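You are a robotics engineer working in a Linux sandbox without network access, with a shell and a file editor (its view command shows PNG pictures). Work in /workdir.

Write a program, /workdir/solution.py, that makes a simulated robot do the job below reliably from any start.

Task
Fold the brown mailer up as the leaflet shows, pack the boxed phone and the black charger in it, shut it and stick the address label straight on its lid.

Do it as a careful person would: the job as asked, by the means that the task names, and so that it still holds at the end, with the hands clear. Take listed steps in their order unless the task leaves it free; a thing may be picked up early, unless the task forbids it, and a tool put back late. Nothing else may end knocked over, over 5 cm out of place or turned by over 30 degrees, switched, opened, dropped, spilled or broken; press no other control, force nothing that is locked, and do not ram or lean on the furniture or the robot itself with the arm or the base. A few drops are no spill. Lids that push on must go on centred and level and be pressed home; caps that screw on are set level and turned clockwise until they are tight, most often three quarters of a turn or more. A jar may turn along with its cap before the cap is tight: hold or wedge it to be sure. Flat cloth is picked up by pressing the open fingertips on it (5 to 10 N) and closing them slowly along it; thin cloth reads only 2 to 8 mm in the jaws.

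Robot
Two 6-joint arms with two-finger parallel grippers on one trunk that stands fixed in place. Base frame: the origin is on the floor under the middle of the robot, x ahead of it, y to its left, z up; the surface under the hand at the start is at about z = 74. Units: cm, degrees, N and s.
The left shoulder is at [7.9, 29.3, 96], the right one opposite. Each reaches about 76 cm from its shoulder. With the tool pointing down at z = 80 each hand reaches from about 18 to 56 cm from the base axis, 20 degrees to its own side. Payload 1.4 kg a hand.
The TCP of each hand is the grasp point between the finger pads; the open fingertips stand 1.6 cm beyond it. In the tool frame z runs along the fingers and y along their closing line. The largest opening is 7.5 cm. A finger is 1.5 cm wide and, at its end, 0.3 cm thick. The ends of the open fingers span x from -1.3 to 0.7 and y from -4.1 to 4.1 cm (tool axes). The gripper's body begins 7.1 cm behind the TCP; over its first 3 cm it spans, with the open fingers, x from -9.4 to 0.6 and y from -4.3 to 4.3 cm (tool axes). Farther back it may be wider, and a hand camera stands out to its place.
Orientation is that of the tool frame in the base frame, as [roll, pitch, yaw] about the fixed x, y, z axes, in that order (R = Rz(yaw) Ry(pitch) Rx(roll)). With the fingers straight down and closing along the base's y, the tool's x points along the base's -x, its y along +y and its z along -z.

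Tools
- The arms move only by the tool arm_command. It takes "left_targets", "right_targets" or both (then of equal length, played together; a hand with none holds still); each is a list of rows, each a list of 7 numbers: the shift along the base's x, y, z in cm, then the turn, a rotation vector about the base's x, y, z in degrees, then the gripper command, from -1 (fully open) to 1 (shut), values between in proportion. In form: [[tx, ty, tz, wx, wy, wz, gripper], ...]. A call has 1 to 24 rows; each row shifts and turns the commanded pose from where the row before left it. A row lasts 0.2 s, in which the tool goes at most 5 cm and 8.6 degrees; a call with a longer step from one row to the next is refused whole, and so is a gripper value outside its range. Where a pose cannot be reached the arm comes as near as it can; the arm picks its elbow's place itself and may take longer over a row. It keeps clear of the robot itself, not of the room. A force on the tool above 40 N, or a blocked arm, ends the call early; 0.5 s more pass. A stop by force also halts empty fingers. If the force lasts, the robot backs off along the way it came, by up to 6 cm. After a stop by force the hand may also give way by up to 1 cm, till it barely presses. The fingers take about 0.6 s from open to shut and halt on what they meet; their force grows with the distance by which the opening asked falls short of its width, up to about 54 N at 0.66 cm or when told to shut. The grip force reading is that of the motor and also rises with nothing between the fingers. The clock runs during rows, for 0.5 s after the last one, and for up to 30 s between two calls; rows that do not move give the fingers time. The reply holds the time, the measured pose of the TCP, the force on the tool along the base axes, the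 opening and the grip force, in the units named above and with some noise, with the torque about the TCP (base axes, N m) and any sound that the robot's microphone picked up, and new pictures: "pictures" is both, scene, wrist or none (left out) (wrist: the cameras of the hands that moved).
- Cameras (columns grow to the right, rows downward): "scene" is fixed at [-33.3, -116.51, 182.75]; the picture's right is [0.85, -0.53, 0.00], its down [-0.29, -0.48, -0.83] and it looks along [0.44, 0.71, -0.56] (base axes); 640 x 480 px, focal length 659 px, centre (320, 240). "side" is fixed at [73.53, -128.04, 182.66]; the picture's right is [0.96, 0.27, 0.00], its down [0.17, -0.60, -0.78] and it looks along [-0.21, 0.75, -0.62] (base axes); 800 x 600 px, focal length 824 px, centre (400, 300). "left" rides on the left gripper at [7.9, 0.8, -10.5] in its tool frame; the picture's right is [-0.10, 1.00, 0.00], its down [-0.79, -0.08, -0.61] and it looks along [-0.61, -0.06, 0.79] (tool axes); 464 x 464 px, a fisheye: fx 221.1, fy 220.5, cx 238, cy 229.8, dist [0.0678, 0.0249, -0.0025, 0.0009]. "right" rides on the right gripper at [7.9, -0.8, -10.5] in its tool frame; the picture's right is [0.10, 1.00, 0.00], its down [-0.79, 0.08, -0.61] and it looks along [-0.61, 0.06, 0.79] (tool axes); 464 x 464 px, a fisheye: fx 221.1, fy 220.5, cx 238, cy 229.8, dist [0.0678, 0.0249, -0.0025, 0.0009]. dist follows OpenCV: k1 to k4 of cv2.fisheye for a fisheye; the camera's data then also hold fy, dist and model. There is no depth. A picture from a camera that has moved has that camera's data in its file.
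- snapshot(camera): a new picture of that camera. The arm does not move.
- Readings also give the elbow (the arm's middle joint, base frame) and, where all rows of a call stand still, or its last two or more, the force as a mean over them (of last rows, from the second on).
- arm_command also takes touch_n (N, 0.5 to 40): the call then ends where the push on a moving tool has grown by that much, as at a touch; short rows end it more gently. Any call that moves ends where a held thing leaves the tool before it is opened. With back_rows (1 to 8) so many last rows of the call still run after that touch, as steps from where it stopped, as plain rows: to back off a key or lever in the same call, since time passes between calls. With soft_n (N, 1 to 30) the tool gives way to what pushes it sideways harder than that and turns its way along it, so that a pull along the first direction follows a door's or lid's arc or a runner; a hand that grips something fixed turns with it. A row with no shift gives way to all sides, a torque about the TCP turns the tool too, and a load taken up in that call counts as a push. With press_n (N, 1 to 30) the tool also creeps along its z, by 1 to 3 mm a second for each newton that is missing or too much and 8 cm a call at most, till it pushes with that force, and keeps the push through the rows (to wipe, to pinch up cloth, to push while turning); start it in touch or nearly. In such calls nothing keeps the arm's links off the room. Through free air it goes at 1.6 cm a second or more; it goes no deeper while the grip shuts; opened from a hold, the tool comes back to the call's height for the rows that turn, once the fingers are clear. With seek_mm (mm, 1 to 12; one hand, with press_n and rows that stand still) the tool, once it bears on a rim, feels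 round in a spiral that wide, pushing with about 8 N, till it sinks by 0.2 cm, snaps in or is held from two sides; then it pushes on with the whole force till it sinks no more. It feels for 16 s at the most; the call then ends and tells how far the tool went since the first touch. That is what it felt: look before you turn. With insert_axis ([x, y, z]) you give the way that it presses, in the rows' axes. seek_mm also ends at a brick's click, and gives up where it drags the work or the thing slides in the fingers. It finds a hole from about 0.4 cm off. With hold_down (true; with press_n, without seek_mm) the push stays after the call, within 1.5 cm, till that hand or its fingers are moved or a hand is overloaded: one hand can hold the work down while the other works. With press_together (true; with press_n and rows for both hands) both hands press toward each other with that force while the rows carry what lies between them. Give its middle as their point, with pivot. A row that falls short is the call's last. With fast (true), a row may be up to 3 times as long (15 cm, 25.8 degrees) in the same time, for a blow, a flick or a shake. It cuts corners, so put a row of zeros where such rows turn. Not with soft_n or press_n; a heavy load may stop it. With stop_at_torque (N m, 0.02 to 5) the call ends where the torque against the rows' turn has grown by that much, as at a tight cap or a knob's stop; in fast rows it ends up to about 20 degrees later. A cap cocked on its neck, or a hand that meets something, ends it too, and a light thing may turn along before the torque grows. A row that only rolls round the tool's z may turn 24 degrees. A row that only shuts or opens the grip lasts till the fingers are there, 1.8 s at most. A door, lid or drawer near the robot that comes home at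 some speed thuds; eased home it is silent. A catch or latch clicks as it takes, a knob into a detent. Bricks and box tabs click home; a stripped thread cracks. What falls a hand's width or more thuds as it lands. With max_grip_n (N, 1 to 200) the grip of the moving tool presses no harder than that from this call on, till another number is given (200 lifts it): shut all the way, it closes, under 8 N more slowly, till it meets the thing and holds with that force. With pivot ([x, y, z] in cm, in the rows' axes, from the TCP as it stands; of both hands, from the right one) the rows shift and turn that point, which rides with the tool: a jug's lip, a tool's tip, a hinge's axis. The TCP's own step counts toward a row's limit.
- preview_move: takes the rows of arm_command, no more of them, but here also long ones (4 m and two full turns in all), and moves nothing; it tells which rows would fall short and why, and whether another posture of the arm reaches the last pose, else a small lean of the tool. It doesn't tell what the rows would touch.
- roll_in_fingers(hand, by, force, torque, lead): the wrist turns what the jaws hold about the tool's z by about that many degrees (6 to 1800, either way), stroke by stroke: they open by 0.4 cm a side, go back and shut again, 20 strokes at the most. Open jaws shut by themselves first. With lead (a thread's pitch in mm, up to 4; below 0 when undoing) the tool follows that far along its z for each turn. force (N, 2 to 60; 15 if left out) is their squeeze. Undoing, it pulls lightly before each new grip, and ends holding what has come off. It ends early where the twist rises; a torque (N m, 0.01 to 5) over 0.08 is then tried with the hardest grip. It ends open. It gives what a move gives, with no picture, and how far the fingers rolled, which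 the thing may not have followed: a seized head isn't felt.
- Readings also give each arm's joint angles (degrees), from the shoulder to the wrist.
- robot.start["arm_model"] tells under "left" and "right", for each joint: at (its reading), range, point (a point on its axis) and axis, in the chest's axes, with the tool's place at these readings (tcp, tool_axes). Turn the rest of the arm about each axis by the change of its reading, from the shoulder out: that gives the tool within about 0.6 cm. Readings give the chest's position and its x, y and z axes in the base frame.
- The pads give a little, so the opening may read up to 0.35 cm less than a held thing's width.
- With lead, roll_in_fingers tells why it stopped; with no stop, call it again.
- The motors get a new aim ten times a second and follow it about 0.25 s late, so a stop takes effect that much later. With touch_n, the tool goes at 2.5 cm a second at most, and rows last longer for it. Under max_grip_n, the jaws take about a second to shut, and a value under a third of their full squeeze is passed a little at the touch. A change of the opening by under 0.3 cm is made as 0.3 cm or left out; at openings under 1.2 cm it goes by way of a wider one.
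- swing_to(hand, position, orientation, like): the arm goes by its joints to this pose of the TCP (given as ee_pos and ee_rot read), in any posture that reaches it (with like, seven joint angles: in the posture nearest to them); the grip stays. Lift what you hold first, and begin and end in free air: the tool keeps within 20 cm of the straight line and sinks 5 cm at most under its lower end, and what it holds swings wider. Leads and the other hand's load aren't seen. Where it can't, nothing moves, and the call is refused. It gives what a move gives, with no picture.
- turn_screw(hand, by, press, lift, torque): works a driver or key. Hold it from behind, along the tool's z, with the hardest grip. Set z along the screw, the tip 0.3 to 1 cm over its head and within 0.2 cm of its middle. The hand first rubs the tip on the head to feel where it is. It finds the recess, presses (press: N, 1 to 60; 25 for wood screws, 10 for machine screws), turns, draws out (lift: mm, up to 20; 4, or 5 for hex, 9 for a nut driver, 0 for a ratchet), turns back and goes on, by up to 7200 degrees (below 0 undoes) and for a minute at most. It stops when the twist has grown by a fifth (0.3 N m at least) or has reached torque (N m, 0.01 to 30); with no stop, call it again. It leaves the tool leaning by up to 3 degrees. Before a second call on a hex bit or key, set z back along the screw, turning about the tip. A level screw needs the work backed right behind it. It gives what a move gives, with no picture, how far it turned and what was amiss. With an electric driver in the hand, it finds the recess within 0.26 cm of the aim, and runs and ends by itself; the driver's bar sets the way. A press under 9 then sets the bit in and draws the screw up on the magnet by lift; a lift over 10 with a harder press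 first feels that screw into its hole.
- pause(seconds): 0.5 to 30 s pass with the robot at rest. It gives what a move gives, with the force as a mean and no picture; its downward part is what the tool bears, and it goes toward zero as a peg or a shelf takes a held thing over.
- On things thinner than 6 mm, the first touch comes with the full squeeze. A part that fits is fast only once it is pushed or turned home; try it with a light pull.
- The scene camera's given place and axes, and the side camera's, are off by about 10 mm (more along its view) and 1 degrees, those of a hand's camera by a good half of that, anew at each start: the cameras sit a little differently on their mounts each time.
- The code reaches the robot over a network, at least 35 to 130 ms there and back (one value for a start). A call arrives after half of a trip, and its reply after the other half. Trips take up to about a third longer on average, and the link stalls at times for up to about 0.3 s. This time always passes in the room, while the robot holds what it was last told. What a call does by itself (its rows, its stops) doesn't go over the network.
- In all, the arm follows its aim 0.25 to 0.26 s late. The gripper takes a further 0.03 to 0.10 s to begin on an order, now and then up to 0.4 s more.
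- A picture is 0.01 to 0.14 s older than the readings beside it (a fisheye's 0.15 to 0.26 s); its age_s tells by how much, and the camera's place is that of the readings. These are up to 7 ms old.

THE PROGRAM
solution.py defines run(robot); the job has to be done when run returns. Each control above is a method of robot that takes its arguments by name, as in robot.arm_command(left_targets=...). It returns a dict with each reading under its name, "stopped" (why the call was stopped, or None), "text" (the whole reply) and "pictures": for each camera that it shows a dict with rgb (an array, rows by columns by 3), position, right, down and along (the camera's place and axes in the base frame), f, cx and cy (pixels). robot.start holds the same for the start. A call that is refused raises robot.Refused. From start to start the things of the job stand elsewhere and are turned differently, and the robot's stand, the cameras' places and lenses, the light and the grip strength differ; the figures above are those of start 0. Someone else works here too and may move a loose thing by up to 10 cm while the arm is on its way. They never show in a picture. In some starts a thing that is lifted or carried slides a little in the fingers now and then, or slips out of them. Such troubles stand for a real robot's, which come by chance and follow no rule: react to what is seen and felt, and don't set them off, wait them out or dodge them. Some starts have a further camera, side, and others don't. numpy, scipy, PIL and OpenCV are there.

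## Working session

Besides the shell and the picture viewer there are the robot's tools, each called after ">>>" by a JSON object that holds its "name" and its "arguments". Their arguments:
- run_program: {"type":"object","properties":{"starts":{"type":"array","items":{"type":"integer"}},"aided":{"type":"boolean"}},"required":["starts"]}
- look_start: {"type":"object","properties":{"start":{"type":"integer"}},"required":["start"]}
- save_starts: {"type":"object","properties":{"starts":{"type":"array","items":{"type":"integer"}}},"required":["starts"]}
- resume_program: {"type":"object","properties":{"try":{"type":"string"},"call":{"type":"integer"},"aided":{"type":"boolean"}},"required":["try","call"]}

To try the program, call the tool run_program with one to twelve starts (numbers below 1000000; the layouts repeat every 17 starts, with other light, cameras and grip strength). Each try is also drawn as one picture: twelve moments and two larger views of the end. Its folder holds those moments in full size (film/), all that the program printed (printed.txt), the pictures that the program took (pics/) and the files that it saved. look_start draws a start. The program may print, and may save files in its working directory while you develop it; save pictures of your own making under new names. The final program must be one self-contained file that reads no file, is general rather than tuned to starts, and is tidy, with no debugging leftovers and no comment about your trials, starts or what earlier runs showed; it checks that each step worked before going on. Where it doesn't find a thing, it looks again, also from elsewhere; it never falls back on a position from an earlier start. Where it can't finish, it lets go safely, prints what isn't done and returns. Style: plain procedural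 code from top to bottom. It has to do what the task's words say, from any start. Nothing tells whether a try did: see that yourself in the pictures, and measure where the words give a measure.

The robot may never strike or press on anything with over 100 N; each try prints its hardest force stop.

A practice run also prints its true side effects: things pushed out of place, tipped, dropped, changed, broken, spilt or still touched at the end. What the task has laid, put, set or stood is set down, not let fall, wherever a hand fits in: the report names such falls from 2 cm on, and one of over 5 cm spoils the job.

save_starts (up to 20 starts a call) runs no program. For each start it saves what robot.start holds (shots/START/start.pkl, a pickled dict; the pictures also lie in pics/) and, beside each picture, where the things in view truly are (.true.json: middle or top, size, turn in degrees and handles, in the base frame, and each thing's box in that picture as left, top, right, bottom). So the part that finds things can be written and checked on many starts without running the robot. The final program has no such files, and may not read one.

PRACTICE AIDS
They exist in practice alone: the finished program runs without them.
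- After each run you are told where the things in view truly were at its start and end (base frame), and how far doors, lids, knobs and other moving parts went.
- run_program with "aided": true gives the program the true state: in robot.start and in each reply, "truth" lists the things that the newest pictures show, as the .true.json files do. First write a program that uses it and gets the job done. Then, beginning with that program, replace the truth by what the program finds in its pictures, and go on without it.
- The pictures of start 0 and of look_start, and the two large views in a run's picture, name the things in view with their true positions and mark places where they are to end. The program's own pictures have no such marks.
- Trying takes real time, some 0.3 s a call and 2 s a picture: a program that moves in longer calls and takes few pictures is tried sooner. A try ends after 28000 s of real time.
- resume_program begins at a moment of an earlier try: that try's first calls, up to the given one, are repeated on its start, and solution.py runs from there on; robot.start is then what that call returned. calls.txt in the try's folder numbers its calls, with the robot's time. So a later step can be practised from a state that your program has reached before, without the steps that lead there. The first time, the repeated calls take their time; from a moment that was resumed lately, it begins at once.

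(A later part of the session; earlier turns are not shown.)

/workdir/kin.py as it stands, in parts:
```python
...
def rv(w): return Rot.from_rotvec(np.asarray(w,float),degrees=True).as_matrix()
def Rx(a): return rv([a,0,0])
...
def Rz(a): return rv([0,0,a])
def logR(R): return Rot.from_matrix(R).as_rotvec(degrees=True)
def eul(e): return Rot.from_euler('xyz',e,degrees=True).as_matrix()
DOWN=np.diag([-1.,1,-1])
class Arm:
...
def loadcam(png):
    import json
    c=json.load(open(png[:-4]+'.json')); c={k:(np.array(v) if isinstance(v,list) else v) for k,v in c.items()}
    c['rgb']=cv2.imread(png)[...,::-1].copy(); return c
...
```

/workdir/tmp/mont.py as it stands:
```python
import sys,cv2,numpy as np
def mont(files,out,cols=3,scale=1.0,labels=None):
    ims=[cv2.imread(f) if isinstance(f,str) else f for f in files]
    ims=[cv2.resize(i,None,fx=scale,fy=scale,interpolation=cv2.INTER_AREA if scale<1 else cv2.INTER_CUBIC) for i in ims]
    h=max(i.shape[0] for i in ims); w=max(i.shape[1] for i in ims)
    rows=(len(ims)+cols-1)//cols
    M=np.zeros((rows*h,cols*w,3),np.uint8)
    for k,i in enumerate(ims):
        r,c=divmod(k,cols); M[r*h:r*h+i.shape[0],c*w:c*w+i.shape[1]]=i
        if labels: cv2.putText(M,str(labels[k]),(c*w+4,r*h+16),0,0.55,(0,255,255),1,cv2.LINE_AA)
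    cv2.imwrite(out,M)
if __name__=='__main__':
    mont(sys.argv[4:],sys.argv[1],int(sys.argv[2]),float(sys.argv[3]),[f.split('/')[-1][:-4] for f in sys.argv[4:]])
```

View /workdir/tmp/a.png

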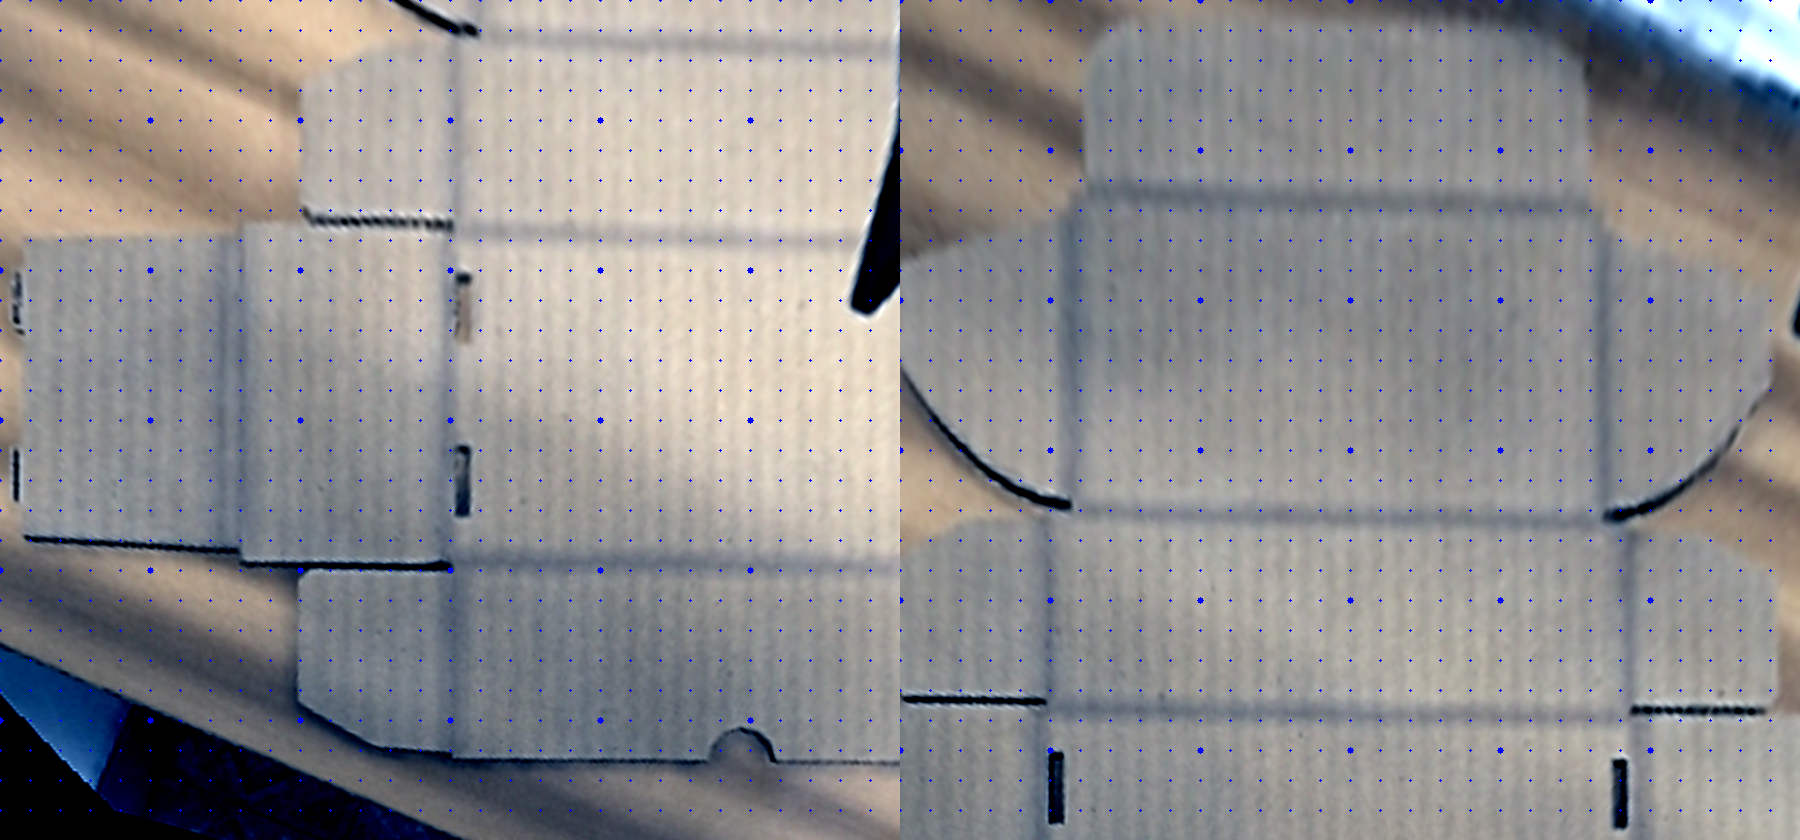

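View /workdir/tmp/b.png

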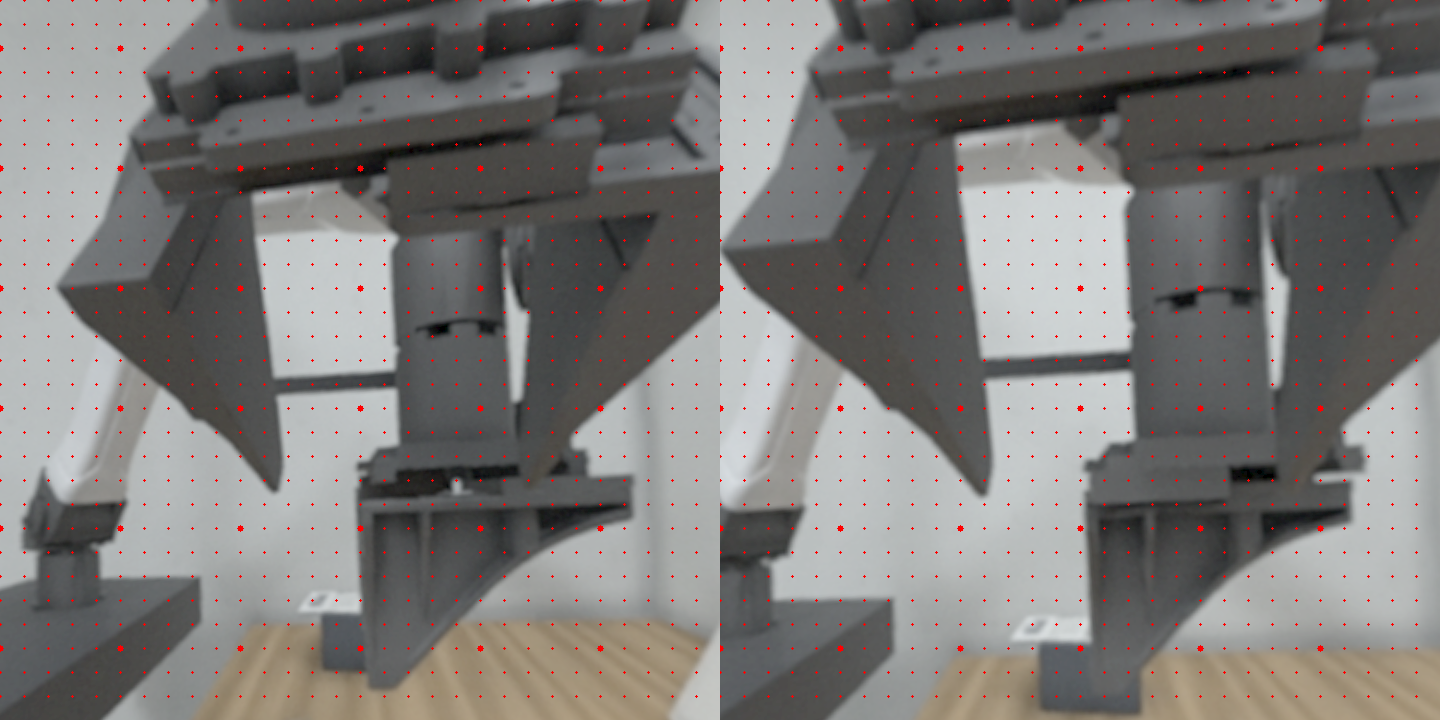

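```bash
cd /workdir
cat > dev.py <<'E'
import sys,os,pickle,glob,re
sys.path.insert(0,'/workdir')
from kin import *
np.set_printoptions(precision=2,suppress=True,linewidth=200)
A=lambda *a: np.array(a,float)
H=('left','right')
class S: pass
s=S()
def init(robot):
    s.robot=robot; s.r=robot.start; s.log={}; s.truth={}
    t=robot.start['time']
    if t>0:
        src=open('/workdir/resume_from').read().strip()
        s.log=pickle.load(open(glob.glob(f'/workdir/runs/{src}*/state.pkl')[0],'rb'))
        k=min(s.log,key=lambda x:abs(x-t)); s.v=pickle.loads(s.log[k]); s.log={a:b for a,b in s.log.items() if a<=k}
        print('resumed',t,k)
    else:
        st=robot.start
        s.v={'cmd':{h:[A(*st[h+'_ee_pos']),eul(st[h+'_ee_rot']),-1.] for h in H},'model':st['arm_model'],'n':0}
    s.arm={h:Arm(s.v['model'][h]) for h in H}
    take(robot.start,0)
def take(r,n=1):
    s.r=r; s.v['n']+=n
    s.v.setdefault('truth',{})
    for t in r.get('truth') or []: s.v['truth'][t['name'].replace('brown mailer ','')]=t
    if 'time' in r:
        s.last=r; save()
    return r
def save():
    s.log[s.last['time']]=pickle.dumps(s.v); pickle.dump(s.log,open('state.pkl','wb'))
def meas(h): return A(*s.last[h+'_ee_pos']),eul(s.last[h+'_ee_rot'])
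def cmd(h): return s.v['cmd'][h]
def mailer():
    t=s.v['truth']['brown mailer']; return A(*t['centre'][:2],74.0),Rz(t['yaw']+90)
def angles():
    ab=lambda n:''.join(w[0] for w in n.replace('brown mailer ','').split())
    out={}
    for t in s.r.get('truth') or []:
        if 'now' in t: out[ab(t['name'])]=round(t['now'])
        elif t['name']=='brown mailer': out['M']=(*t['centre'],t['yaw'],t['tilt'])
    return ' '.join(f'{k}={v}' for k,v in sorted(out.items()))
def path(h,way,v,w):
    p,R,g=cmd(h); out=[]
    for q in way:
        p1,R1=A(*q[0]),q[1]; g1=q[2] if len(q)>2 else g
        d=logR(R1@R.T); n=int(max(1,np.ceil(np.linalg.norm(p1-p)/v-1e-6),np.ceil(np.linalg.norm(d)/w-1e-6)))
        out+=[(p+(p1-p)*i/n,rv(d*i/n)@R,g1) for i in range(1,n+1)]
        p,R,g=p1,R1,g1
    return out
def move(left=None,right=None,v=3.,w=7.,hold=0,say=None,**k):
    P={h:path(h,x if isinstance(x,list) else [x],v,w) for h,x in (('left',left),('right',right)) if x is not None}
    n=max(len(x) for x in P.values())+hold
    for h in P: P[h]+= [P[h][-1]]*(n-len(P[h]))
    pic=k.pop('pictures',None)
    for i in range(0,n,24):
        a={}
        for h in P:
            p,R,g=cmd(h); rows=[]
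            for p1,R1,g1 in P[h][i:i+24]:
                rows.append([*map(float,p1-p),*map(float,logR(R1@R.T)),float(g1)]); p,R,g=p1,R1,g1
            a[h+'_targets']=rows; s.v['cmd'][h]=[p,R,g]
        if pic and i+24>=n: a['pictures']=pic
        r=take(s.robot.arm_command(**a,**k))
        if r['stopped']:
            print('STOP',r['stopped'])
            for h in P: s.v['cmd'][h][:2]=meas(h)
            save(); break
    if say is not None:
        for h in P: report(h,say)
    return r
def report(h,say=''):
    r=s.last; p,R=meas(h)
    print(f"#{s.v['n']} {say} {h[0]} lag",p-cmd(h)[0],logR(R@cmd(h)[1].T).round(0),'F',A(*r[h+'_contact_force']).round(0),'w',r[h+'_gripper_width'],r.get('sound',''))
def grip(h,g,n=3,**k):
    p,R,_=cmd(h); return move(**{h:(p,R,g)},hold=n-1,**k)
def snap(c,say=''):
    r=take(s.robot.snapshot(camera=c)); print(f"#{s.v['n']} {say} [{c}]",angles()); return r['pictures'][c]
def G(width): return 1-2*width/7.5
def tool(z,x):
    z=A(*z);z/=np.linalg.norm(z);x=A(*x);x-=z*(x@z);x/=np.linalg.norm(x); return np.array([x,np.cross(z,x),z]).T
def at(P,R,pt=(0,0,1.6)): return A(*P)-R@A(*pt)
E
cat > solution.py <<'E'
import sys; sys.path.insert(0,'/workdir')
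from dev import *
def run(robot):
    init(robot)
    o,M=mailer()
    W=lambda u,v,z: o+M@A(u,v,z)
    RL=M@Rx(-15)@DOWN
    RR=M@Rx(20)@DOWN
    move(left=(at(W(0,3,6),RL),RL,1),right=(W(0,-25,12),RR,-1),say='above')
    for z in (2,1,0.5,0,-0.5,-1):
        move(left=(at(W(0,3,z),RL),RL,1),v=1,say=f'hold{z}',hold=2)
    for th in (20,35,50):
        RR=M@Rx(th)@DOWN; tip=(0,-3.9,1.6)
        move(right=(at(W(0,-26,3),RR,tip),RR,-1),say='above')
        for z in (0.5,0,-0.5):
            move(right=(at(W(0,-26,z),RR,tip),RR),v=1,say=f'down{z}')
        snap('right')
        for y in (-24,-23,-22,-21):
            move(right=(at(W(0,y,-0.5),RR,tip),RR),v=0.4,say=f'slide{y}')
        snap('right')
        move(right=(at(W(0,-21,2),RR,tip),RR),v=0.4,say='up')
        snap('right')
        move(right=(at(W(0,-26,3),RR,tip),RR),v=1)
E
```

```text
(no output)
```

>>> {"name": "run_program", "arguments": {"starts": [0], "aided": true}}

```text
start 0: the program ran to its end; ended at 49 s after 46 calls; force stops 0; side effects: parcel is still touched; picture: runs/006_start0/film.png
truly, at the start (base frame, cm): brown mailer middle [36.8, 4.6, 74.1], turned -67.0 degrees; boxed phone middle [41.8, -31.6, 74.8], turned -22.0 degrees; brown mailer inside top [37.1, 4.8, 74.3], turned -67.0 degrees; black charger middle [25.6, -16.5, 75.0], turned -101.0 degrees; address label middle [35.1, 44.9, 81.5], turned -98.0 degrees; brown mailer left outer wall middle [31.7, 16.7, 74.1], turned to -0.0 degrees (shut 90.0, open 0.0); brown mailer right front ear middle [33.5, -9.6, 74.1], turned to -0.0 degrees (shut 90.0, open 0.0); brown mailer left back ear middle [40.0, 18.9, 74.1], turned to 0.0 degrees (shut 90.0, open 0.0); brown mailer left wall top middle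 [30.3, 20.0, 74.1], turned to 0.0 degrees (shut 90.0, open 0.0); brown mailer left inner wall middle [29.0, 23.3, 74.1], turned to 0.0 degrees (shut 90.0, open 0.0); brown mailer left front ear middle [24.3, 12.3, 74.1], turned to -0.0 degrees (shut 90.0, open 0.0); brown mailer back wall middle [44.8, 8.0, 74.1], turned to -0.0 degrees (shut 90.0, open 0.0); brown mailer right outer wall middle [41.8, -7.4, 74.1], turned to -0.0 degrees (shut 90.0, open 0.0); brown mailer right wall top middle [43.2, -10.8, 74.1], turned to 0.0 degrees (shut 90.0, open 0.0); brown mailer left lid wing middle [48.3, 21.5, 74.1], turned to 0.0 degrees (shut 90.0, open 0.0); brown mailer right inner wall middle [44.6, -14.0, 74.1], turned to 0.0 degrees (shut 90.0, open 0.0)
truly, at the end (base frame, cm): brown mailer middle [36.8, 4.6, 74.1], turned -67.0 degrees; boxed phone middle [41.8, -31.6, 74.8], turned -22.0 degrees; brown mailer inside top [37.1, 4.7, 74.3], turned -67.0 degrees; black charger middle [25.6, -16.5, 75.0], turned -101.0 degrees; address label middle [35.1, 44.9, 81.5], turned -98.0 degrees; brown mailer right inner wall middle [44.5, -14.1, 74.3], turned to 1.0 degrees (shut 90.0, open 0.0); brown mailer back wall middle [44.8, 7.9, 74.1], turned to 0.0 degrees (shut 90.0, open 0.0); brown mailer front wall middle [28.8, 1.3, 74.2], turned to 0.0 degrees (shut 90.0, open 0.0); brown mailer left outer wall middle [31.7, 16.7, 74.2], turned to 0.0 degrees (shut 90.0, open 0.0); brown mailer right wall top middle [43.2, -10.8, 74.2], turned to 0.9 degrees (shut 90.0, open 0.0); brown mailer left back ear middle [40.1, 18.8, 74.2], turned to 0.0 degrees (shut 90.0, open 0.0); brown mailer left front ear middle [24.3, 12.3, 74.2], turned to 0.0 degrees (shut 90.0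, open 0.0); brown mailer left wall top middle [30.3, 20.0, 74.2], turned to -0.0 degrees (shut 90.0, open 0.0); brown mailer right outer wall middle [41.8, -7.5, 74.2], turned to 0.1 degrees (shut 90.0, open 0.0); brown mailer right back ear middle [49.2, -3.1, 74.2], turned to 0.0 degrees (shut 90.0, open 0.0); brown mailer left inner wall middle [29.0, 23.2, 74.2], turned to -0.0 degrees (shut 90.0, open 0.0)
truly, parts that move: brown mailer left outer wall turns from 90 (shut) to 0 (open) degrees: -0 at the start, -0 to -0 on the way, 0 at the end; brown mailer right front ear turns from 90 (shut) to 0 (open) degrees: -0 at the start, -0 to -0 on the way, 0 at the end; brown mailer left back ear turns from 90 (shut) to 0 (open) degrees: 0 at the start, 0 to 0 on the way, 0 at the end; brown mailer left wall top turns from 90 (shut) to 0 (open) degrees: 0 at the start, 0 to 0 on the way, -0 at the end; brown mailer left inner wall turns from 90 (shut) to 0 (open) degrees: 0 at the start, 0 to 0 on the way, -0 at the end; brown mailer left front ear turns from 90 (shut) to 0 (open) degrees: -0 at the start, -0 to -0 on the way, 0 at the end; brown mailer back wall turns from 90 (shut) to 0 (open) degrees: -0 at the start, -0 to -0 on the way, 0 at the end; brown mailer right outer wall turns from 90 (shut) to 0 (open) degrees: -0 at the start, -0 to 4.1 on the way, 0.1 at the end
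7.49 
#14 slide-23 r lag [ 1.14 -1.82  0.31] [-3. -2. -0.] F [ 4. -4.  3.] w 7.49 
#15 slide-22 r lag [ 1.23 -1.89  0.3 ] [-3. -2. -0.] F [ 6. -3.  4.] w 7.49 
#16 slide-21 r lag [ 1.09 -1.54  0.36] [-2. -2. -0.] F [ 6. -2.  2.] w 7.49 
#17  [right] M=(36.8, 4.6, 74.1, -67.0, 0) bw=0 fw=0 lbe=0 lfe=0 low=0 lwt=0 rbe=0 rfe=0 riw=0 row=0 rwt=0
#18 up r lag [ 0.97 -1.57 -0.99] [-2. -2. -0.] F [ 1. -3. -0.] w 7.49 
#19  [right] M=(36.8, 4.6, 74.1, -67.0, 0) bw=0 fw=0 lbe=0 lfe=0 low=0 lwt=0 rbe=0 rfe=0 riw=2 row=3 rwt=2
#21 above r lag [-0.01 -0.02  0.32] [-1. -0. -0.] F [-4.  0.  1.] w 7.49 
#22 down0.5 r lag [0.28 0.07 0.57] [-0. -1. -0.] F [0. 0. 1.] w 7.49 
#23 down0 r lag [0.17 0.02 0.59] [-0. -1. -0.] F [-2.  0.  2.] w 7.49 
#24 down-0.5 r lag [0.26 0.02 0.61] [-0. -1. -0.] F [-2.  1.  1.] w 7.49 
#25  [right] M=(36.8, 4.6, 74.1, -67.0, 0) bw=0 fw=0 lbe=0 lfe=0 low=0 lwt=0 rbe=0 rfe=0 riw=1 row=0 rwt=1
#26 slide-24 r lag [ 0.73 -1.01  0.34] [-1. -1. -1.] F [ 5. -3.  3.] w 7.49 
#27 slide-23 r lag [ 0.86 -1.02  0.32] [-1. -1. -1.] F [ 4. -2.  3.] w 7.49 
#28 slide-22 r lag [ 0.93 -1.11  0.35] [-1. -2. -1.] F [ 6. -3.  2.] w 7.49 
#29 slide-21 r lag [ 1.15 -1.46  0.31] [-1. -2. -1.] F [ 5. -4.  3.] w 7.49 
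#30  [right] M=(36.8, 4.6, 74.1, -67.0, 0) bw=0 fw=0 lbe=0 lfe=0 low=0 lwt=0 rbe=0 rfe=0 riw=1 row=0 rwt=1
#31 up r lag [ 0.79 -1.29 -1.07] [-2. -2. -0.] F [ 2. -3. -2.] w 7.49 
#32  [right] M=(36.8, 4.6, 74.1, -67.0, 0) bw=0 fw=0 lbe=0 lfe=0 low=0 lwt=0 rbe=0 rfe=0 riw=2 row=4 rwt=3
#34 above r lag [-0.15  0.14  0.25] [-1. -1. -0.] F [-8.  0.  1.] w 7.49 
#35 down0.5 r lag [0.07 0.07 0.48] [-0. -0.  0.] F [-7.  0.  2.] w 7.49 
#36 down0 r lag [0.07 0.05 0.53] [-0. -0.  0.] F [ 3.  1. -1.] w 7.49 
#37 down-0.5 r lag [0.12 0.07 0.66] [-0. -0.  0.] F [-2.  0.  1.] w 7.49 
#38  [right] M=(36.8, 4.6, 74.1, -67.0, 0) bw=0 fw=0 lbe=0 lfe=0 low=0 lwt=0 rbe=0 rfe=0 riw=1 row=0 rwt=0
#39 slide-24 r lag [ 0.43 -0.6   0.33] [-1. -1. -0.] F [ 4. -1.  0.] w 7.49 
#40 slide-23 r lag [ 0.43 -0.54  0.3 ] [-1. -1. -0.] F [1. 0. 2.] w 7.49 
#41 slide-22 r lag [ 0.68 -0.97  0.33] [-1. -1. -1.] F [ 6. -3.  1.] w 7.49 
#42 slide-21 r lag [ 0.91 -1.44  0.29] [-1. -2. -1.] F [ 6. -6.  2.] w 7.49 
#43  [right] M=(36.8, 4.6, 74.1, -67.0, 0) bw=0 fw=0 lbe=0 lfe=0 low=0 lwt=0 rbe=0 rfe=0 riw=1 row=0 rwt=0
#44 up r lag [ 0.88 -1.37 -0.87] [-2. -2. -0.] F [ 5. -4. -1.] w 7.49 
#45  [right] M=(36.8, 4.6, 74.1, -67.0, 0) bw=0 fw=0 lbe=0 lfe=0 low=0 lwt=0 rbe=0 rfe=0 riw=3 row=3 rwt=3
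```

```bash
cd /workdir; head -16 runs/006_start0/printed.txt; cat > tmp/v.py <<'E'
# usage: v.py run cam cols scale [from to] [crop x0 y0 x1 y1]
import glob,cv2,sys,os
sys.path.insert(0,'/workdir/tmp')
from mont import mont
a=sys.argv
d=glob.glob(f'/workdir/runs/{a[1]}*')[0]
fs=sorted((f for c in a[2].split(',') for f in glob.glob(f'{d}/pics/*{c}.png')),key=lambda f:int(os.path.basename(f).split('_')[0]))
fs=[f for f in fs if not os.path.basename(f).startswith('000')]
if len(a)>6: fs=fs[int(a[5]):int(a[6])]
ims=[]
for f in fs:
    i=cv2.imread(f)
    if i.shape[0]==464: i=i[::-1,::-1].copy()
    if len(a)>7: x0,y0,x1,y1=map(int,a[7:11]); i=i[y0:y1,x0:x1]
    ims.append(i)
print(len(fs)); mont(ims,'/workdir/tmp/a.png',int(a[3]),float(a[4]),[os.path.basename(f)[:-4] for f in fs])
E
python3 tmp/v.py 006 right 3 1.5 0 9 60 140 400 400
```

```text
#1 above l lag [0.23 0.1  0.43] [ 0. -1. -0.] F [-1.  2.  1.] w 0.0 
#1 above r lag [-0.14 -0.12  0.21] [-0. -0. -0.] F [-7.  1. -1.] w 7.49 
#2 hold2 l lag [0.16 0.02 0.43] [ 0. -1. -0.] F [0. 0. 1.] w 0.0 
#3 hold1 l lag [ 0.27 -0.    0.4 ] [ 0. -1. -0.] F [-1.  0.  0.] w 0.0 
#4 hold0.5 l lag [0.2  0.05 0.38] [ 0. -1. -0.] F [-0.  0.  1.] w 0.0 
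#5 hold0 l lag [ 0.29 -0.02  0.39] [ 0. -1. -0.] F [ 0. -0.  1.] w 0.0 
#6 hold-0.5 l lag [ 0.27 -0.06  0.69] [ 0. -1. -0.] F [-1.  0.  4.] w 0.0 
#7 hold-1 l lag [ 0.27 -0.07  1.15] [ 0. -1. -0.] F [-2.  3.  8.] w 0.0 
#8 above r lag [ 0.48 -0.26  0.57] [-0. -1.  0.] F [-1.  0.  1.] w 7.49 
#9 down0.5 r lag [ 0.31 -0.23  0.55] [-0. -1.  0.] F [-1. -0.  1.] w 7.49 
#10 down0 r lag [ 0.36 -0.21  0.67] [-0. -1.  0.] F [ 0. -1.  2.] w 7.49 
#11 down-0.5 r lag [ 0.39 -0.22  0.6 ] [-0. -1.  0.] F [ 1. -0.  1.] w 7.49 
#12  [right] M=(36.8, 4.6, 74.1, -67.0, 0) bw=0 fw=0 lbe=0 lfe=0 low=0 lwt=0 rbe=0 rfe=0 riw=0 row=0 rwt=0
#13 slide-24 r lag [ 0.99 -1.59  0.36] [-2. -2. -0.] F [ 4. -3.  2.] w 7.49 
#14 slide-23 r lag [ 1.14 -1.82  0.31] [-3. -2. -0.] F [ 4. -4.  3.] w 7.49 
#15 slide-22 r lag [ 1.23 -1.89  0.3 ] [-3. -2. -0.] F [ 6. -3.  4.] w 7.49 
9
```

View /workdir/tmp/a.png

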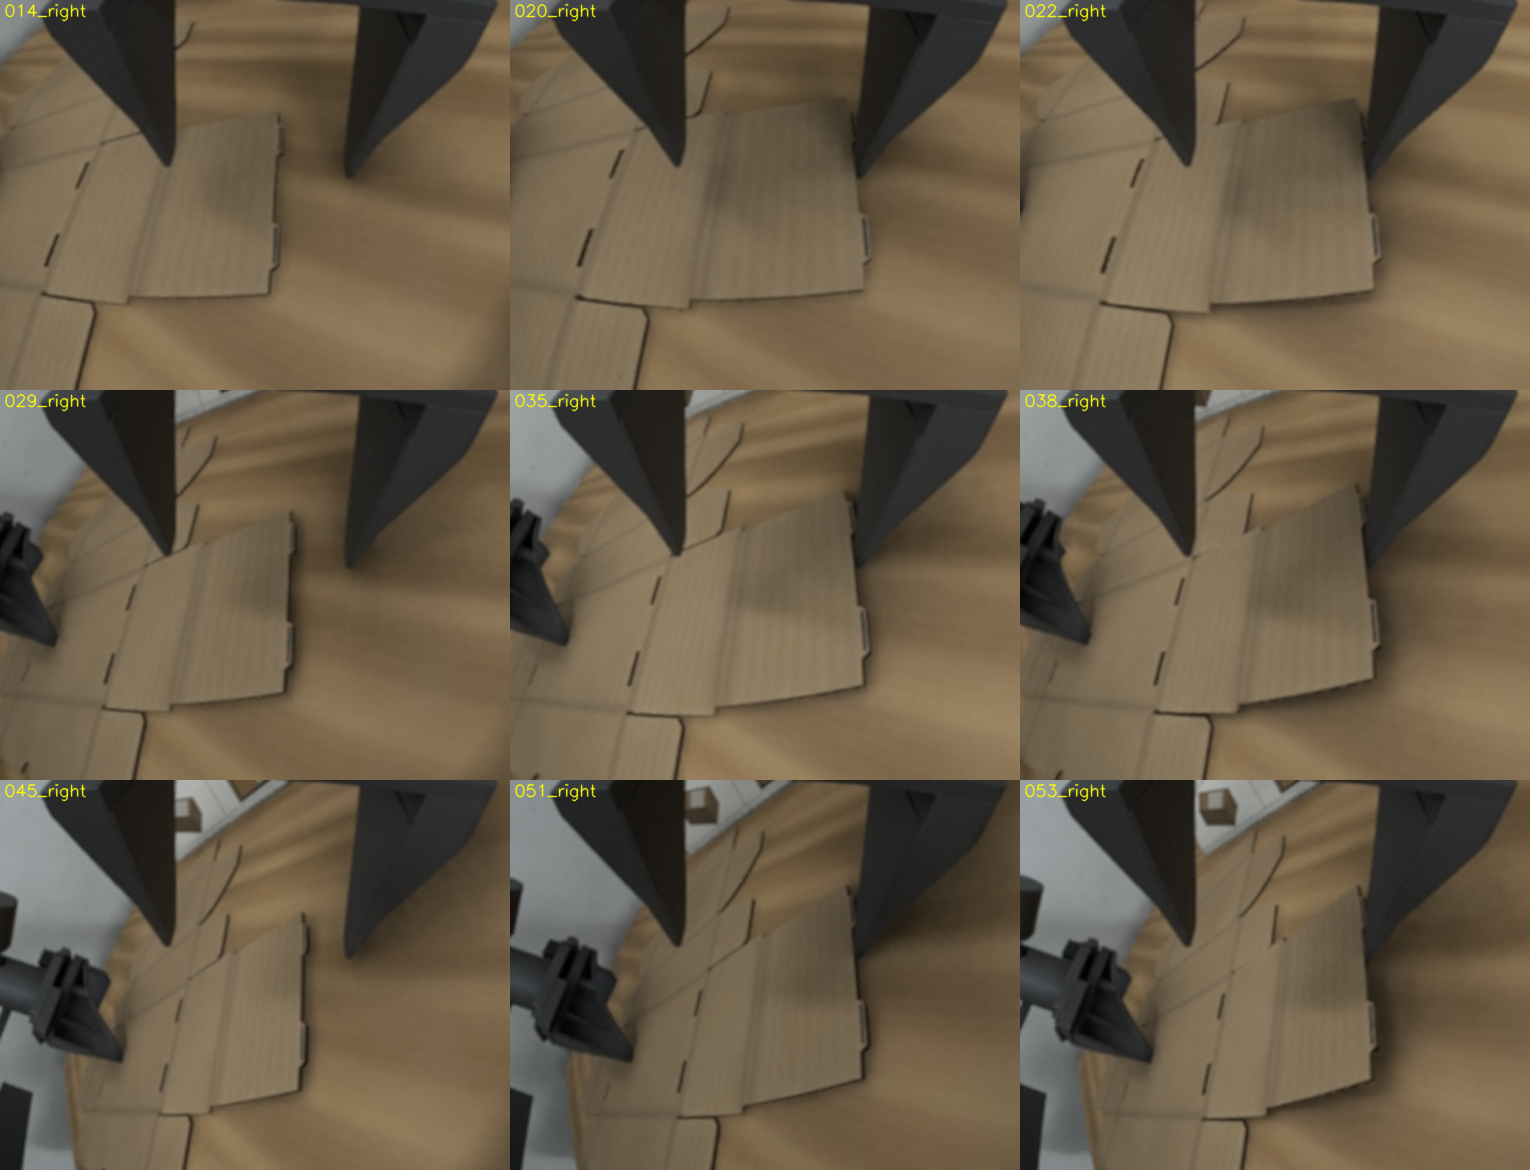

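```bash
cd /workdir; cat > solution.py <<'E'
import sys; sys.path.insert(0,'/workdir')
from dev import *
def run(robot):
    init(robot)
    o,M=mailer()
    W=lambda u,v,z: o+M@A(u,v,z)
    RL=M@Rx(-20)@DOWN
    RR=M@Rx(45)@DOWN; tip=(0,-3.9,1.6)
    move(left=(at(W(0,6,6),RL),RL,1),right=(at(W(0,-25,5),RR,tip),RR,-1))
    move(left=(at(W(0,6,-1.2),RL),RL,1),right=(at(W(0,-25,-0.4),RR,tip),RR),v=1)
    move(right=(at(W(0,-21.5,-0.4),RR,tip),RR),v=0.4,say='in')
    def arc(f,r,th=45):
        R=M@Rx(th)@DOWN
        return (at(W(0,-9.85-r*np.cos(np.radians(f)),r*np.sin(np.radians(f))),R,tip),R)
    move(right=[arc(f,11.5) for f in (5,10,15)],v=0.5,say=15); snap('right')
    move(right=[arc(f,11) for f in (20,25,30)],v=0.5,say=30); snap('right')
    move(right=[arc(f,10) for f in (35,40,45)],v=0.5,say=45); snap('right')
    move(right=[arc(f,9) for f in (50,55,60)],v=0.5,say=60); snap('right')
    move(right=[arc(f,9) for f in (50,40,30,20)],v=1,say='back'); snap('right')
    move(right=[arc(f,9) for f in (30,40,50,60,70,80,90)],v=1,say=90); snap('right')
    move(right=[arc(f,9) for f in (70,60,50,40,30)],v=1,say='back'); snap('right')
    move(right=[arc(f,9) for f in (40,50,60,70,80,90,100,110,120)],v=1,say=120); snap('right')
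    move(right=[arc(f,9) for f in (100,80,60,50,40)],v=1,say='back'); snap('right')
    take(robot.pause(seconds=20)); snap('right','20 s later')
    move(right=[arc(f,9) for f in (50,60,70,80,90,100,110,120)],v=1,say=120); take(robot.pause(seconds=20)); snap('right','held 20 s')
    move(right=[arc(f,9) for f in (100,80,60,50,40)],v=1,say='back'); snap('right')
    move(right=[arc(f,9) for f in (50,60,70,80,90,100,110,120)]+[arc(135,8,35),arc(150,8,25)],v=1,say=150); snap('right')
    move(right=[arc(135,8,35)]+[arc(f,9) for f in (120,100,80,60,50)],v=1,say='back'); snap('right')
E
```

```text
(no output)
```

>>> {"name": "run_program", "arguments": {"starts": [0], "aided": true}}

```text
start 0: the program ran to its end; ended at 92 s after 32 calls; force stops 0; side effects: parcel is still touched; picture: runs/007_start0/film.png
truly, at the start (base frame, cm): brown mailer middle [36.8, 4.6, 74.1], turned -67.0 degrees; boxed phone middle [41.8, -31.6, 74.8], turned -22.0 degrees; brown mailer inside top [37.1, 4.8, 74.3], turned -67.0 degrees; black charger middle [25.6, -16.5, 75.0], turned -101.0 degrees; address label middle [35.1, 44.9, 81.5], turned -98.0 degrees; brown mailer left outer wall middle [31.7, 16.7, 74.1], turned to -0.0 degrees (shut 90.0, open 0.0); brown mailer right front ear middle [33.5, -9.6, 74.1], turned to -0.0 degrees (shut 90.0, open 0.0); brown mailer left back ear middle [40.0, 18.9, 74.1], turned to 0.0 degrees (shut 90.0, open 0.0); brown mailer left wall top middle [30.3, 20.0, 74.1], turned to 0.0 degrees (shut 90.0, open 0.0); brown mailer left inner wall middle [29.0, 23.3, 74.1], turned to 0.0 degrees (shut 90.0, open 0.0); brown mailer left front ear middle [24.3, 12.3, 74.1], turned to -0.0 degrees (shut 90.0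, open 0.0); brown mailer back wall middle [44.8, 8.0, 74.1], turned to -0.0 degrees (shut 90.0, open 0.0); brown mailer right outer wall middle [41.8, -7.4, 74.1], turned to -0.0 degrees (shut 90.0, open 0.0); brown mailer right wall top middle [43.2, -10.8, 74.1], turned to 0.0 degrees (shut 90.0, open 0.0); brown mailer left lid wing middle [48.3, 21.5, 74.1], turned to 0.0 degrees (shut 90.0, open 0.0); brown mailer right inner wall middle [44.6, -14.0, 74.1], turned to 0.0 degrees (shut 90.0, open 0.0)
truly, at the end (base frame, cm): brown mailer middle [36.9, 4.3, 74.1], turned -67.0 degrees; boxed phone middle [41.8, -31.6, 74.8], turned -22.0 degrees; brown mailer inside top [37.3, 4.4, 74.3], turned -67.0 degrees; black charger middle [25.6, -16.5, 75.0], turned -101.0 degrees; address label middle [35.1, 44.9, 81.5], turned -98.0 degrees; brown mailer left outer wall middle [31.9, 16.4, 74.1], turned to 0.0 degrees (shut 90.0, open 0.0); brown mailer left back ear middle [40.2, 18.5, 74.2], turned to 0.0 degrees (shut 90.0, open 0.0); brown mailer left wall top middle [30.5, 19.7, 74.2], turned to -0.0 degrees (shut 90.0, open 0.0); brown mailer left front ear middle [24.5, 11.9, 74.2], turned to 0.0 degrees (shut 90.0, open 0.0); brown mailer back wall middle [44.9, 7.6, 74.1], turned to 0.0 degrees (shut 90.0, open 0.0); brown mailer front wall middle [29.0, 0.9, 74.2], turned to 0.0 degrees (shut 90.0, open 0.0); brown mailer right outer wall middle [42.0, -7.8, 74.1], turned to -0.0 degrees (shut 90.0, open 0.0); brown mailer right wall top middle [43.4, -11.1, 74.2], turned to 0.0 degrees (shut 90.0, open 0.0); brown mailer right inner wall middle [44.8, -14.3, 74.2], turned to -0.0 degrees (shut 90.0, open 0.0); brown mailer left inner wall middle [29.1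, 22.9, 74.2], turned to -0.0 degrees (shut 90.0, open 0.0); brown mailer right back ear middle [49.4, -3.4, 74.2], turned to -0.0 degrees (shut 90.0, open 0.0)
truly, parts that move: brown mailer left outer wall turns from 90 (shut) to 0 (open) degrees: -0 at the start, -0 to -0 on the way, 0 at the end; brown mailer right front ear turns from 90 (shut) to 0 (open) degrees: -0 at the start, -0 to -0 on the way, -0 at the end; brown mailer left back ear turns from 90 (shut) to 0 (open) degrees: 0 at the start, 0 to 0 on the way, 0 at the end; brown mailer left wall top turns from 90 (shut) to 0 (open) degrees: 0 at the start, 0 to 0 on the way, -0 at the end; brown mailer left inner wall turns from 90 (shut) to 0 (open) degrees: 0 at the start, 0 to 0 on the way, -0 at the end; brown mailer left front ear turns from 90 (shut) to 0 (open) degrees: -0 at the start, -0 to -0 on the way, 0 at the end; brown mailer back wall turns from 90 (shut) to 0 (open) degrees: -0 at the start, -0 to -0 on the way, 0 at the end; brown mailer right outer wall turns from 90 (shut) to 0 (open) degrees: -0 at the start, -0 to -0 on the way, -0 at the end
lag [ 0.91 -1.22  0.2 ] [-1. -1. -1.] F [ 6. -4.  2.] w 7.49 
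#4 15 r lag [-0.22 -0.38 -0.96] [-1.  1.  0.] F [-0. -1. -1.] w 7.49 
#5  [right] M=(36.9, 4.4, 74.1, -67.0, 0) bw=0 fw=0 lbe=0 lfe=0 low=0 lwt=0 rbe=0 rfe=0 riw=0 row=0 rwt=0
#6 30 r lag [ 0.09 -0.18 -0.72] [-0. -0.  0.] F [ 6.  0. -1.] w 7.49 
#7  [right] M=(36.9, 4.4, 74.1, -67.0, 0) bw=0 fw=0 lbe=0 lfe=0 liw=0 low=0 lwt=0 rbe=0 riw=0 row=0 rwt=0
#8 45 r lag [ 0.06 -0.3  -0.69] [-1.  0.  0.] F [ 2.  1. -1.] w 7.49 
#9  [right] M=(36.9, 4.4, 74.1, -67.0, 0) bw=0 fw=0 lbe=0 lfe=0 liw=0 low=0 lwt=0 rbe=0 riw=0 row=0 rwt=0
#10 60 r lag [ 0.1  -0.35 -0.71] [-1.  0.  0.] F [ 3.  1. -0.] w 7.49 
#11  [right] M=(36.9, 4.4, 74.1, -67.0, 0) bw=0 fw=0 lbe=0 lfe=0 liw=0 low=0 lwt=0 rbe=0 riw=0 row=0 rwt=0
#12 back r lag [-0.17  0.21  0.39] [-0. -0.  0.] F [-3.  0.  0.] w 7.49 
#13  [right] M=(36.9, 4.4, 74.1, -67.0, 0) bw=0 fw=0 lbe=0 lfe=0 low=0 lwt=0 rbe=0 rfe=0 riw=0 row=0 rwt=0
#14 90 r lag [ 0.01 -0.3  -0.65] [-1.  0.  0.] F [ 4.  1. -1.] w 7.49 
#15  [right] M=(36.9, 4.4, 74.1, -67.0, 0) bw=0 fw=0 lbe=0 lfe=0 liw=0 low=0 lwt=0 rbe=0 rfe=0 row=0 rwt=0
#16 back r lag [-0.07  0.2   0.52] [ 0. -0. -0.] F [-2.  0.  1.] w 7.49 
#17  [right] M=(36.9, 4.4, 74.1, -67.0, 0) bw=0 fw=0 lbe=0 lfe=0 low=0 lwt=0 rbe=0 rfe=0 riw=0 row=0 rwt=0
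#18 120 r lag [ 0.12 -0.14 -0.25] [-0. -0.  0.] F [2. 0. 0.] w 7.49 
#19  [right] M=(36.9, 4.4, 74.1, -67.0, 0) bw=0 fw=0 lbe=0 lfe=0 liw=0 low=0 lwt=0 rbe=0 rfe=0 row=0 rwt=0
#20 back r lag [-0.07  0.09  0.26] [-0. -0. -0.] F [-1.  1.  1.] w 7.49 
#21  [right] M=(36.9, 4.4, 74.1, -67.0, 0) bw=0 fw=0 lbe=0 lfe=0 low=0 lwt=0 rbe=0 rfe=0 riw=0 row=0 rwt=0
#23 20 s later [right] M=(36.9, 4.3, 74.1, -67.0, 0) bw=0 fw=0 lbe=0 lfe=0 low=0 lwt=0 rbe=0 rfe=0 riw=0 row=0 rwt=0
#24 120 r lag [ 0.01 -0.21 -0.54] [-0.  0.  0.] F [2. 0. 0.] w 7.49 
#26 held 20 s [right] M=(36.9, 4.3, 74.1, -67.0, 0) bw=0 fw=0 lbe=0 lfe=0 liw=0 low=0 lwt=0 rbe=0 rfe=0 row=0 rwt=0
#27 back r lag [-0.11  0.08  0.36] [-0. -0. -0.] F [-0. -0.  1.] w 7.49 
#28  [right] M=(36.9, 4.3, 74.1, -67.0, 0) bw=0 fw=0 lbe=0 lfe=0 low=0 lwt=0 rbe=0 rfe=0 riw=0 row=0 rwt=0
#29 150 r lag [ 0.01 -0.17  0.25] [ 1. -0.  0.] F [2. 1. 0.] w 7.49 
#30  [right] M=(36.9, 4.3, 74.1, -67.0, 0) bw=0 fw=0 lbe=0 lfe=0 liw=0 llw=0 low=0 lwt=0 rbe=0 rfe=0 row=0
#31 back r lag [-0.05 -0.09  0.25] [-1. -0. -0.] F [-4.  1. -1.] w 7.49 
#32  [right] M=(36.9, 4.3, 74.1, -67.0, 0) bw=0 fw=0 lbe=0 lfe=0 liw=0 low=0 lwt=0 rbe=0 riw=0 row=0 rwt=0
```

```bash
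cd /workdir; head -3 runs/007*/printed.txt; python3 tmp/v.py 007 right 5 0.9 0 15 30 60 430 440
```

```text
#3 in r lag [ 0.91 -1.22  0.2 ] [-1. -1. -1.] F [ 6. -4.  2.] w 7.49 
#4 15 r lag [-0.22 -0.38 -0.96] [-1.  1.  0.] F [-0. -1. -1.] w 7.49 
#5  [right] M=(36.9, 4.4, 74.1, -67.0, 0) bw=0 fw=0 lbe=0 lfe=0 low=0 lwt=0 rbe=0 rfe=0 riw=0 row=0 rwt=0
14
```

View /workdir/tmp/a.png

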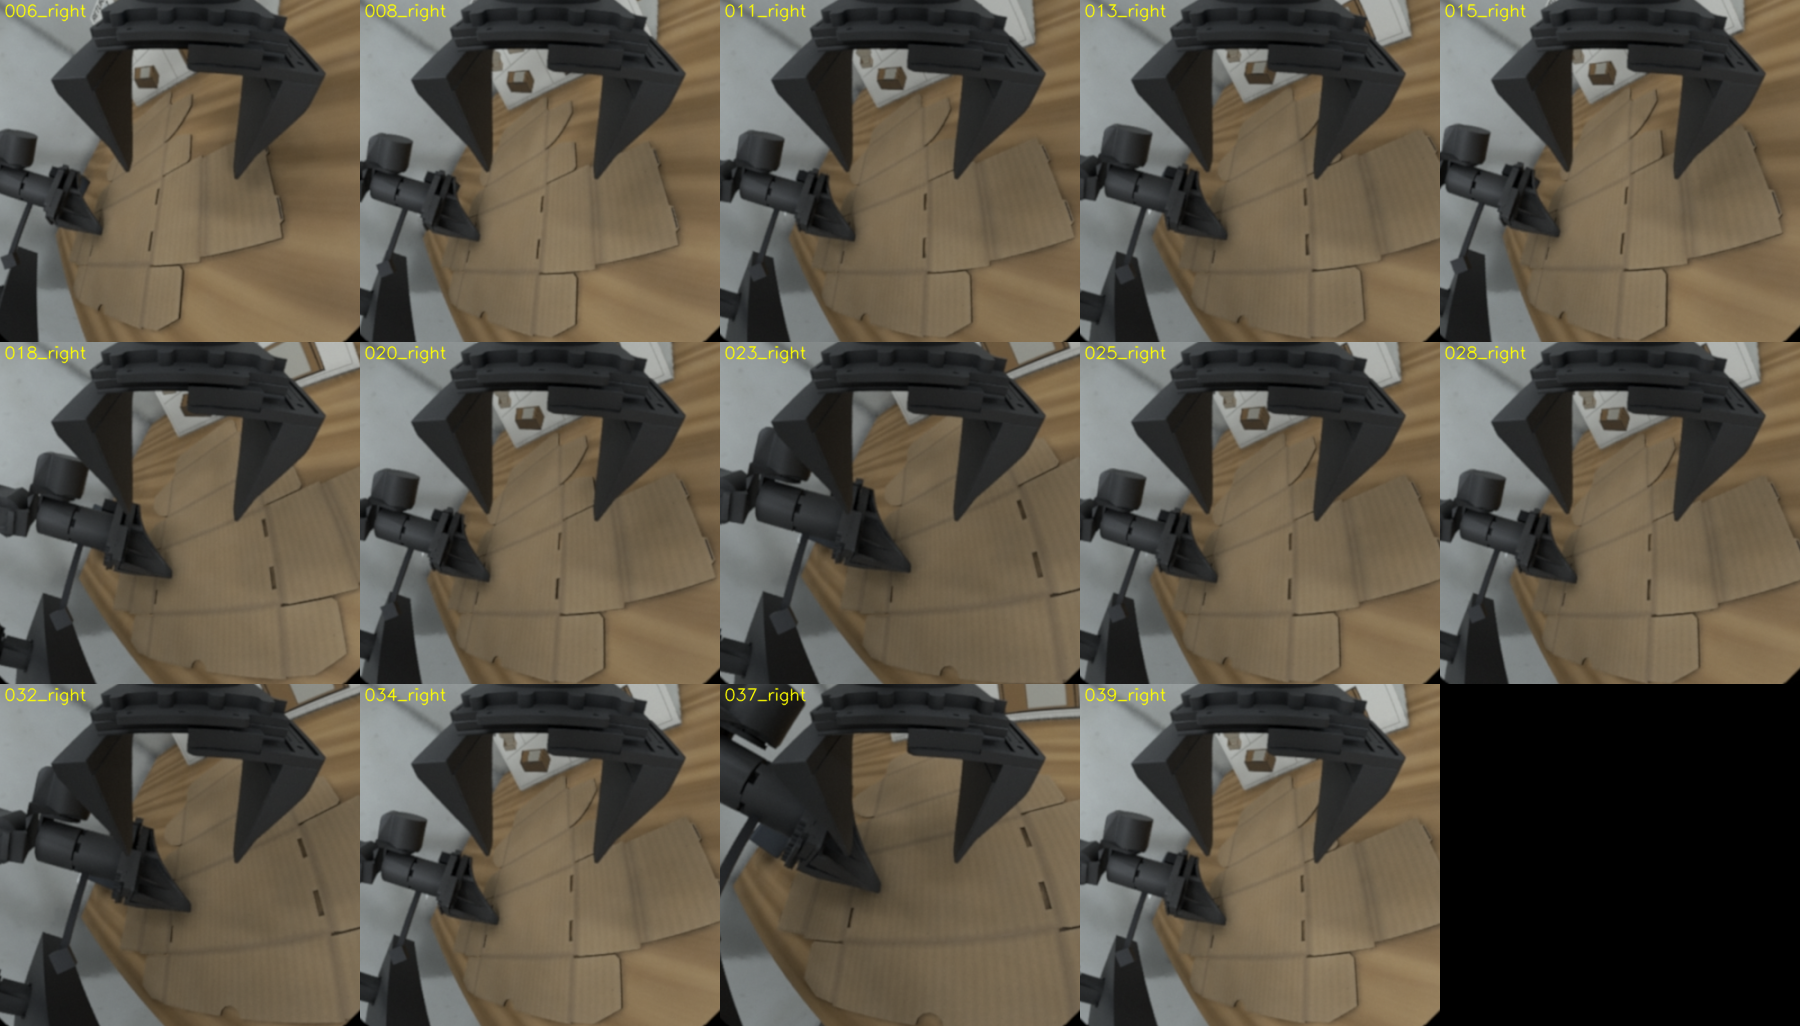

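```bash
cd /workdir; cat > solution.py <<'E'
import sys; sys.path.insert(0,'/workdir')
from dev import *
def run(robot):
    init(robot)
    o,M=mailer()
    W=lambda u,v,z: o+M@A(u,v,z)
    RR=M@Rx(20)@Ry(-10)@DOWN
    RL=M@Rx(-10)@DOWN; tip=(0,3.75,1.6)
    move(right=(at(W(0,-4,6),RR),RR,1),left=(at(W(0,25,5),RL,tip),RL,-1))
    move(right=(at(W(0,-4,-1.5),RR),RR,1),left=(at(W(0,24.7,-0.6),RL,tip),RL),v=1,say='down'); snap('left')
    move(left=(at(W(0,21,-0.6),RL,tip),RL),v=0.4,say='in'); snap('left')
    def arc(f,r,th=10):
        R=M@Rx(-th)@DOWN
        return (at(W(0,9.85+r*np.cos(np.radians(f)),r*np.sin(np.radians(f))),R,tip),R)
    for f,r,th in ((5,11.5,10),(10,11.5,10),(20,11.5,10),(30,11.5,10),(40,11.5,10)):
        move(left=arc(f,r,th),v=0.4,say=f); snap('left')
    move(left=arc(35,17),v=0.6,say='off'); snap('left')
E
```

```text
(no output)
```

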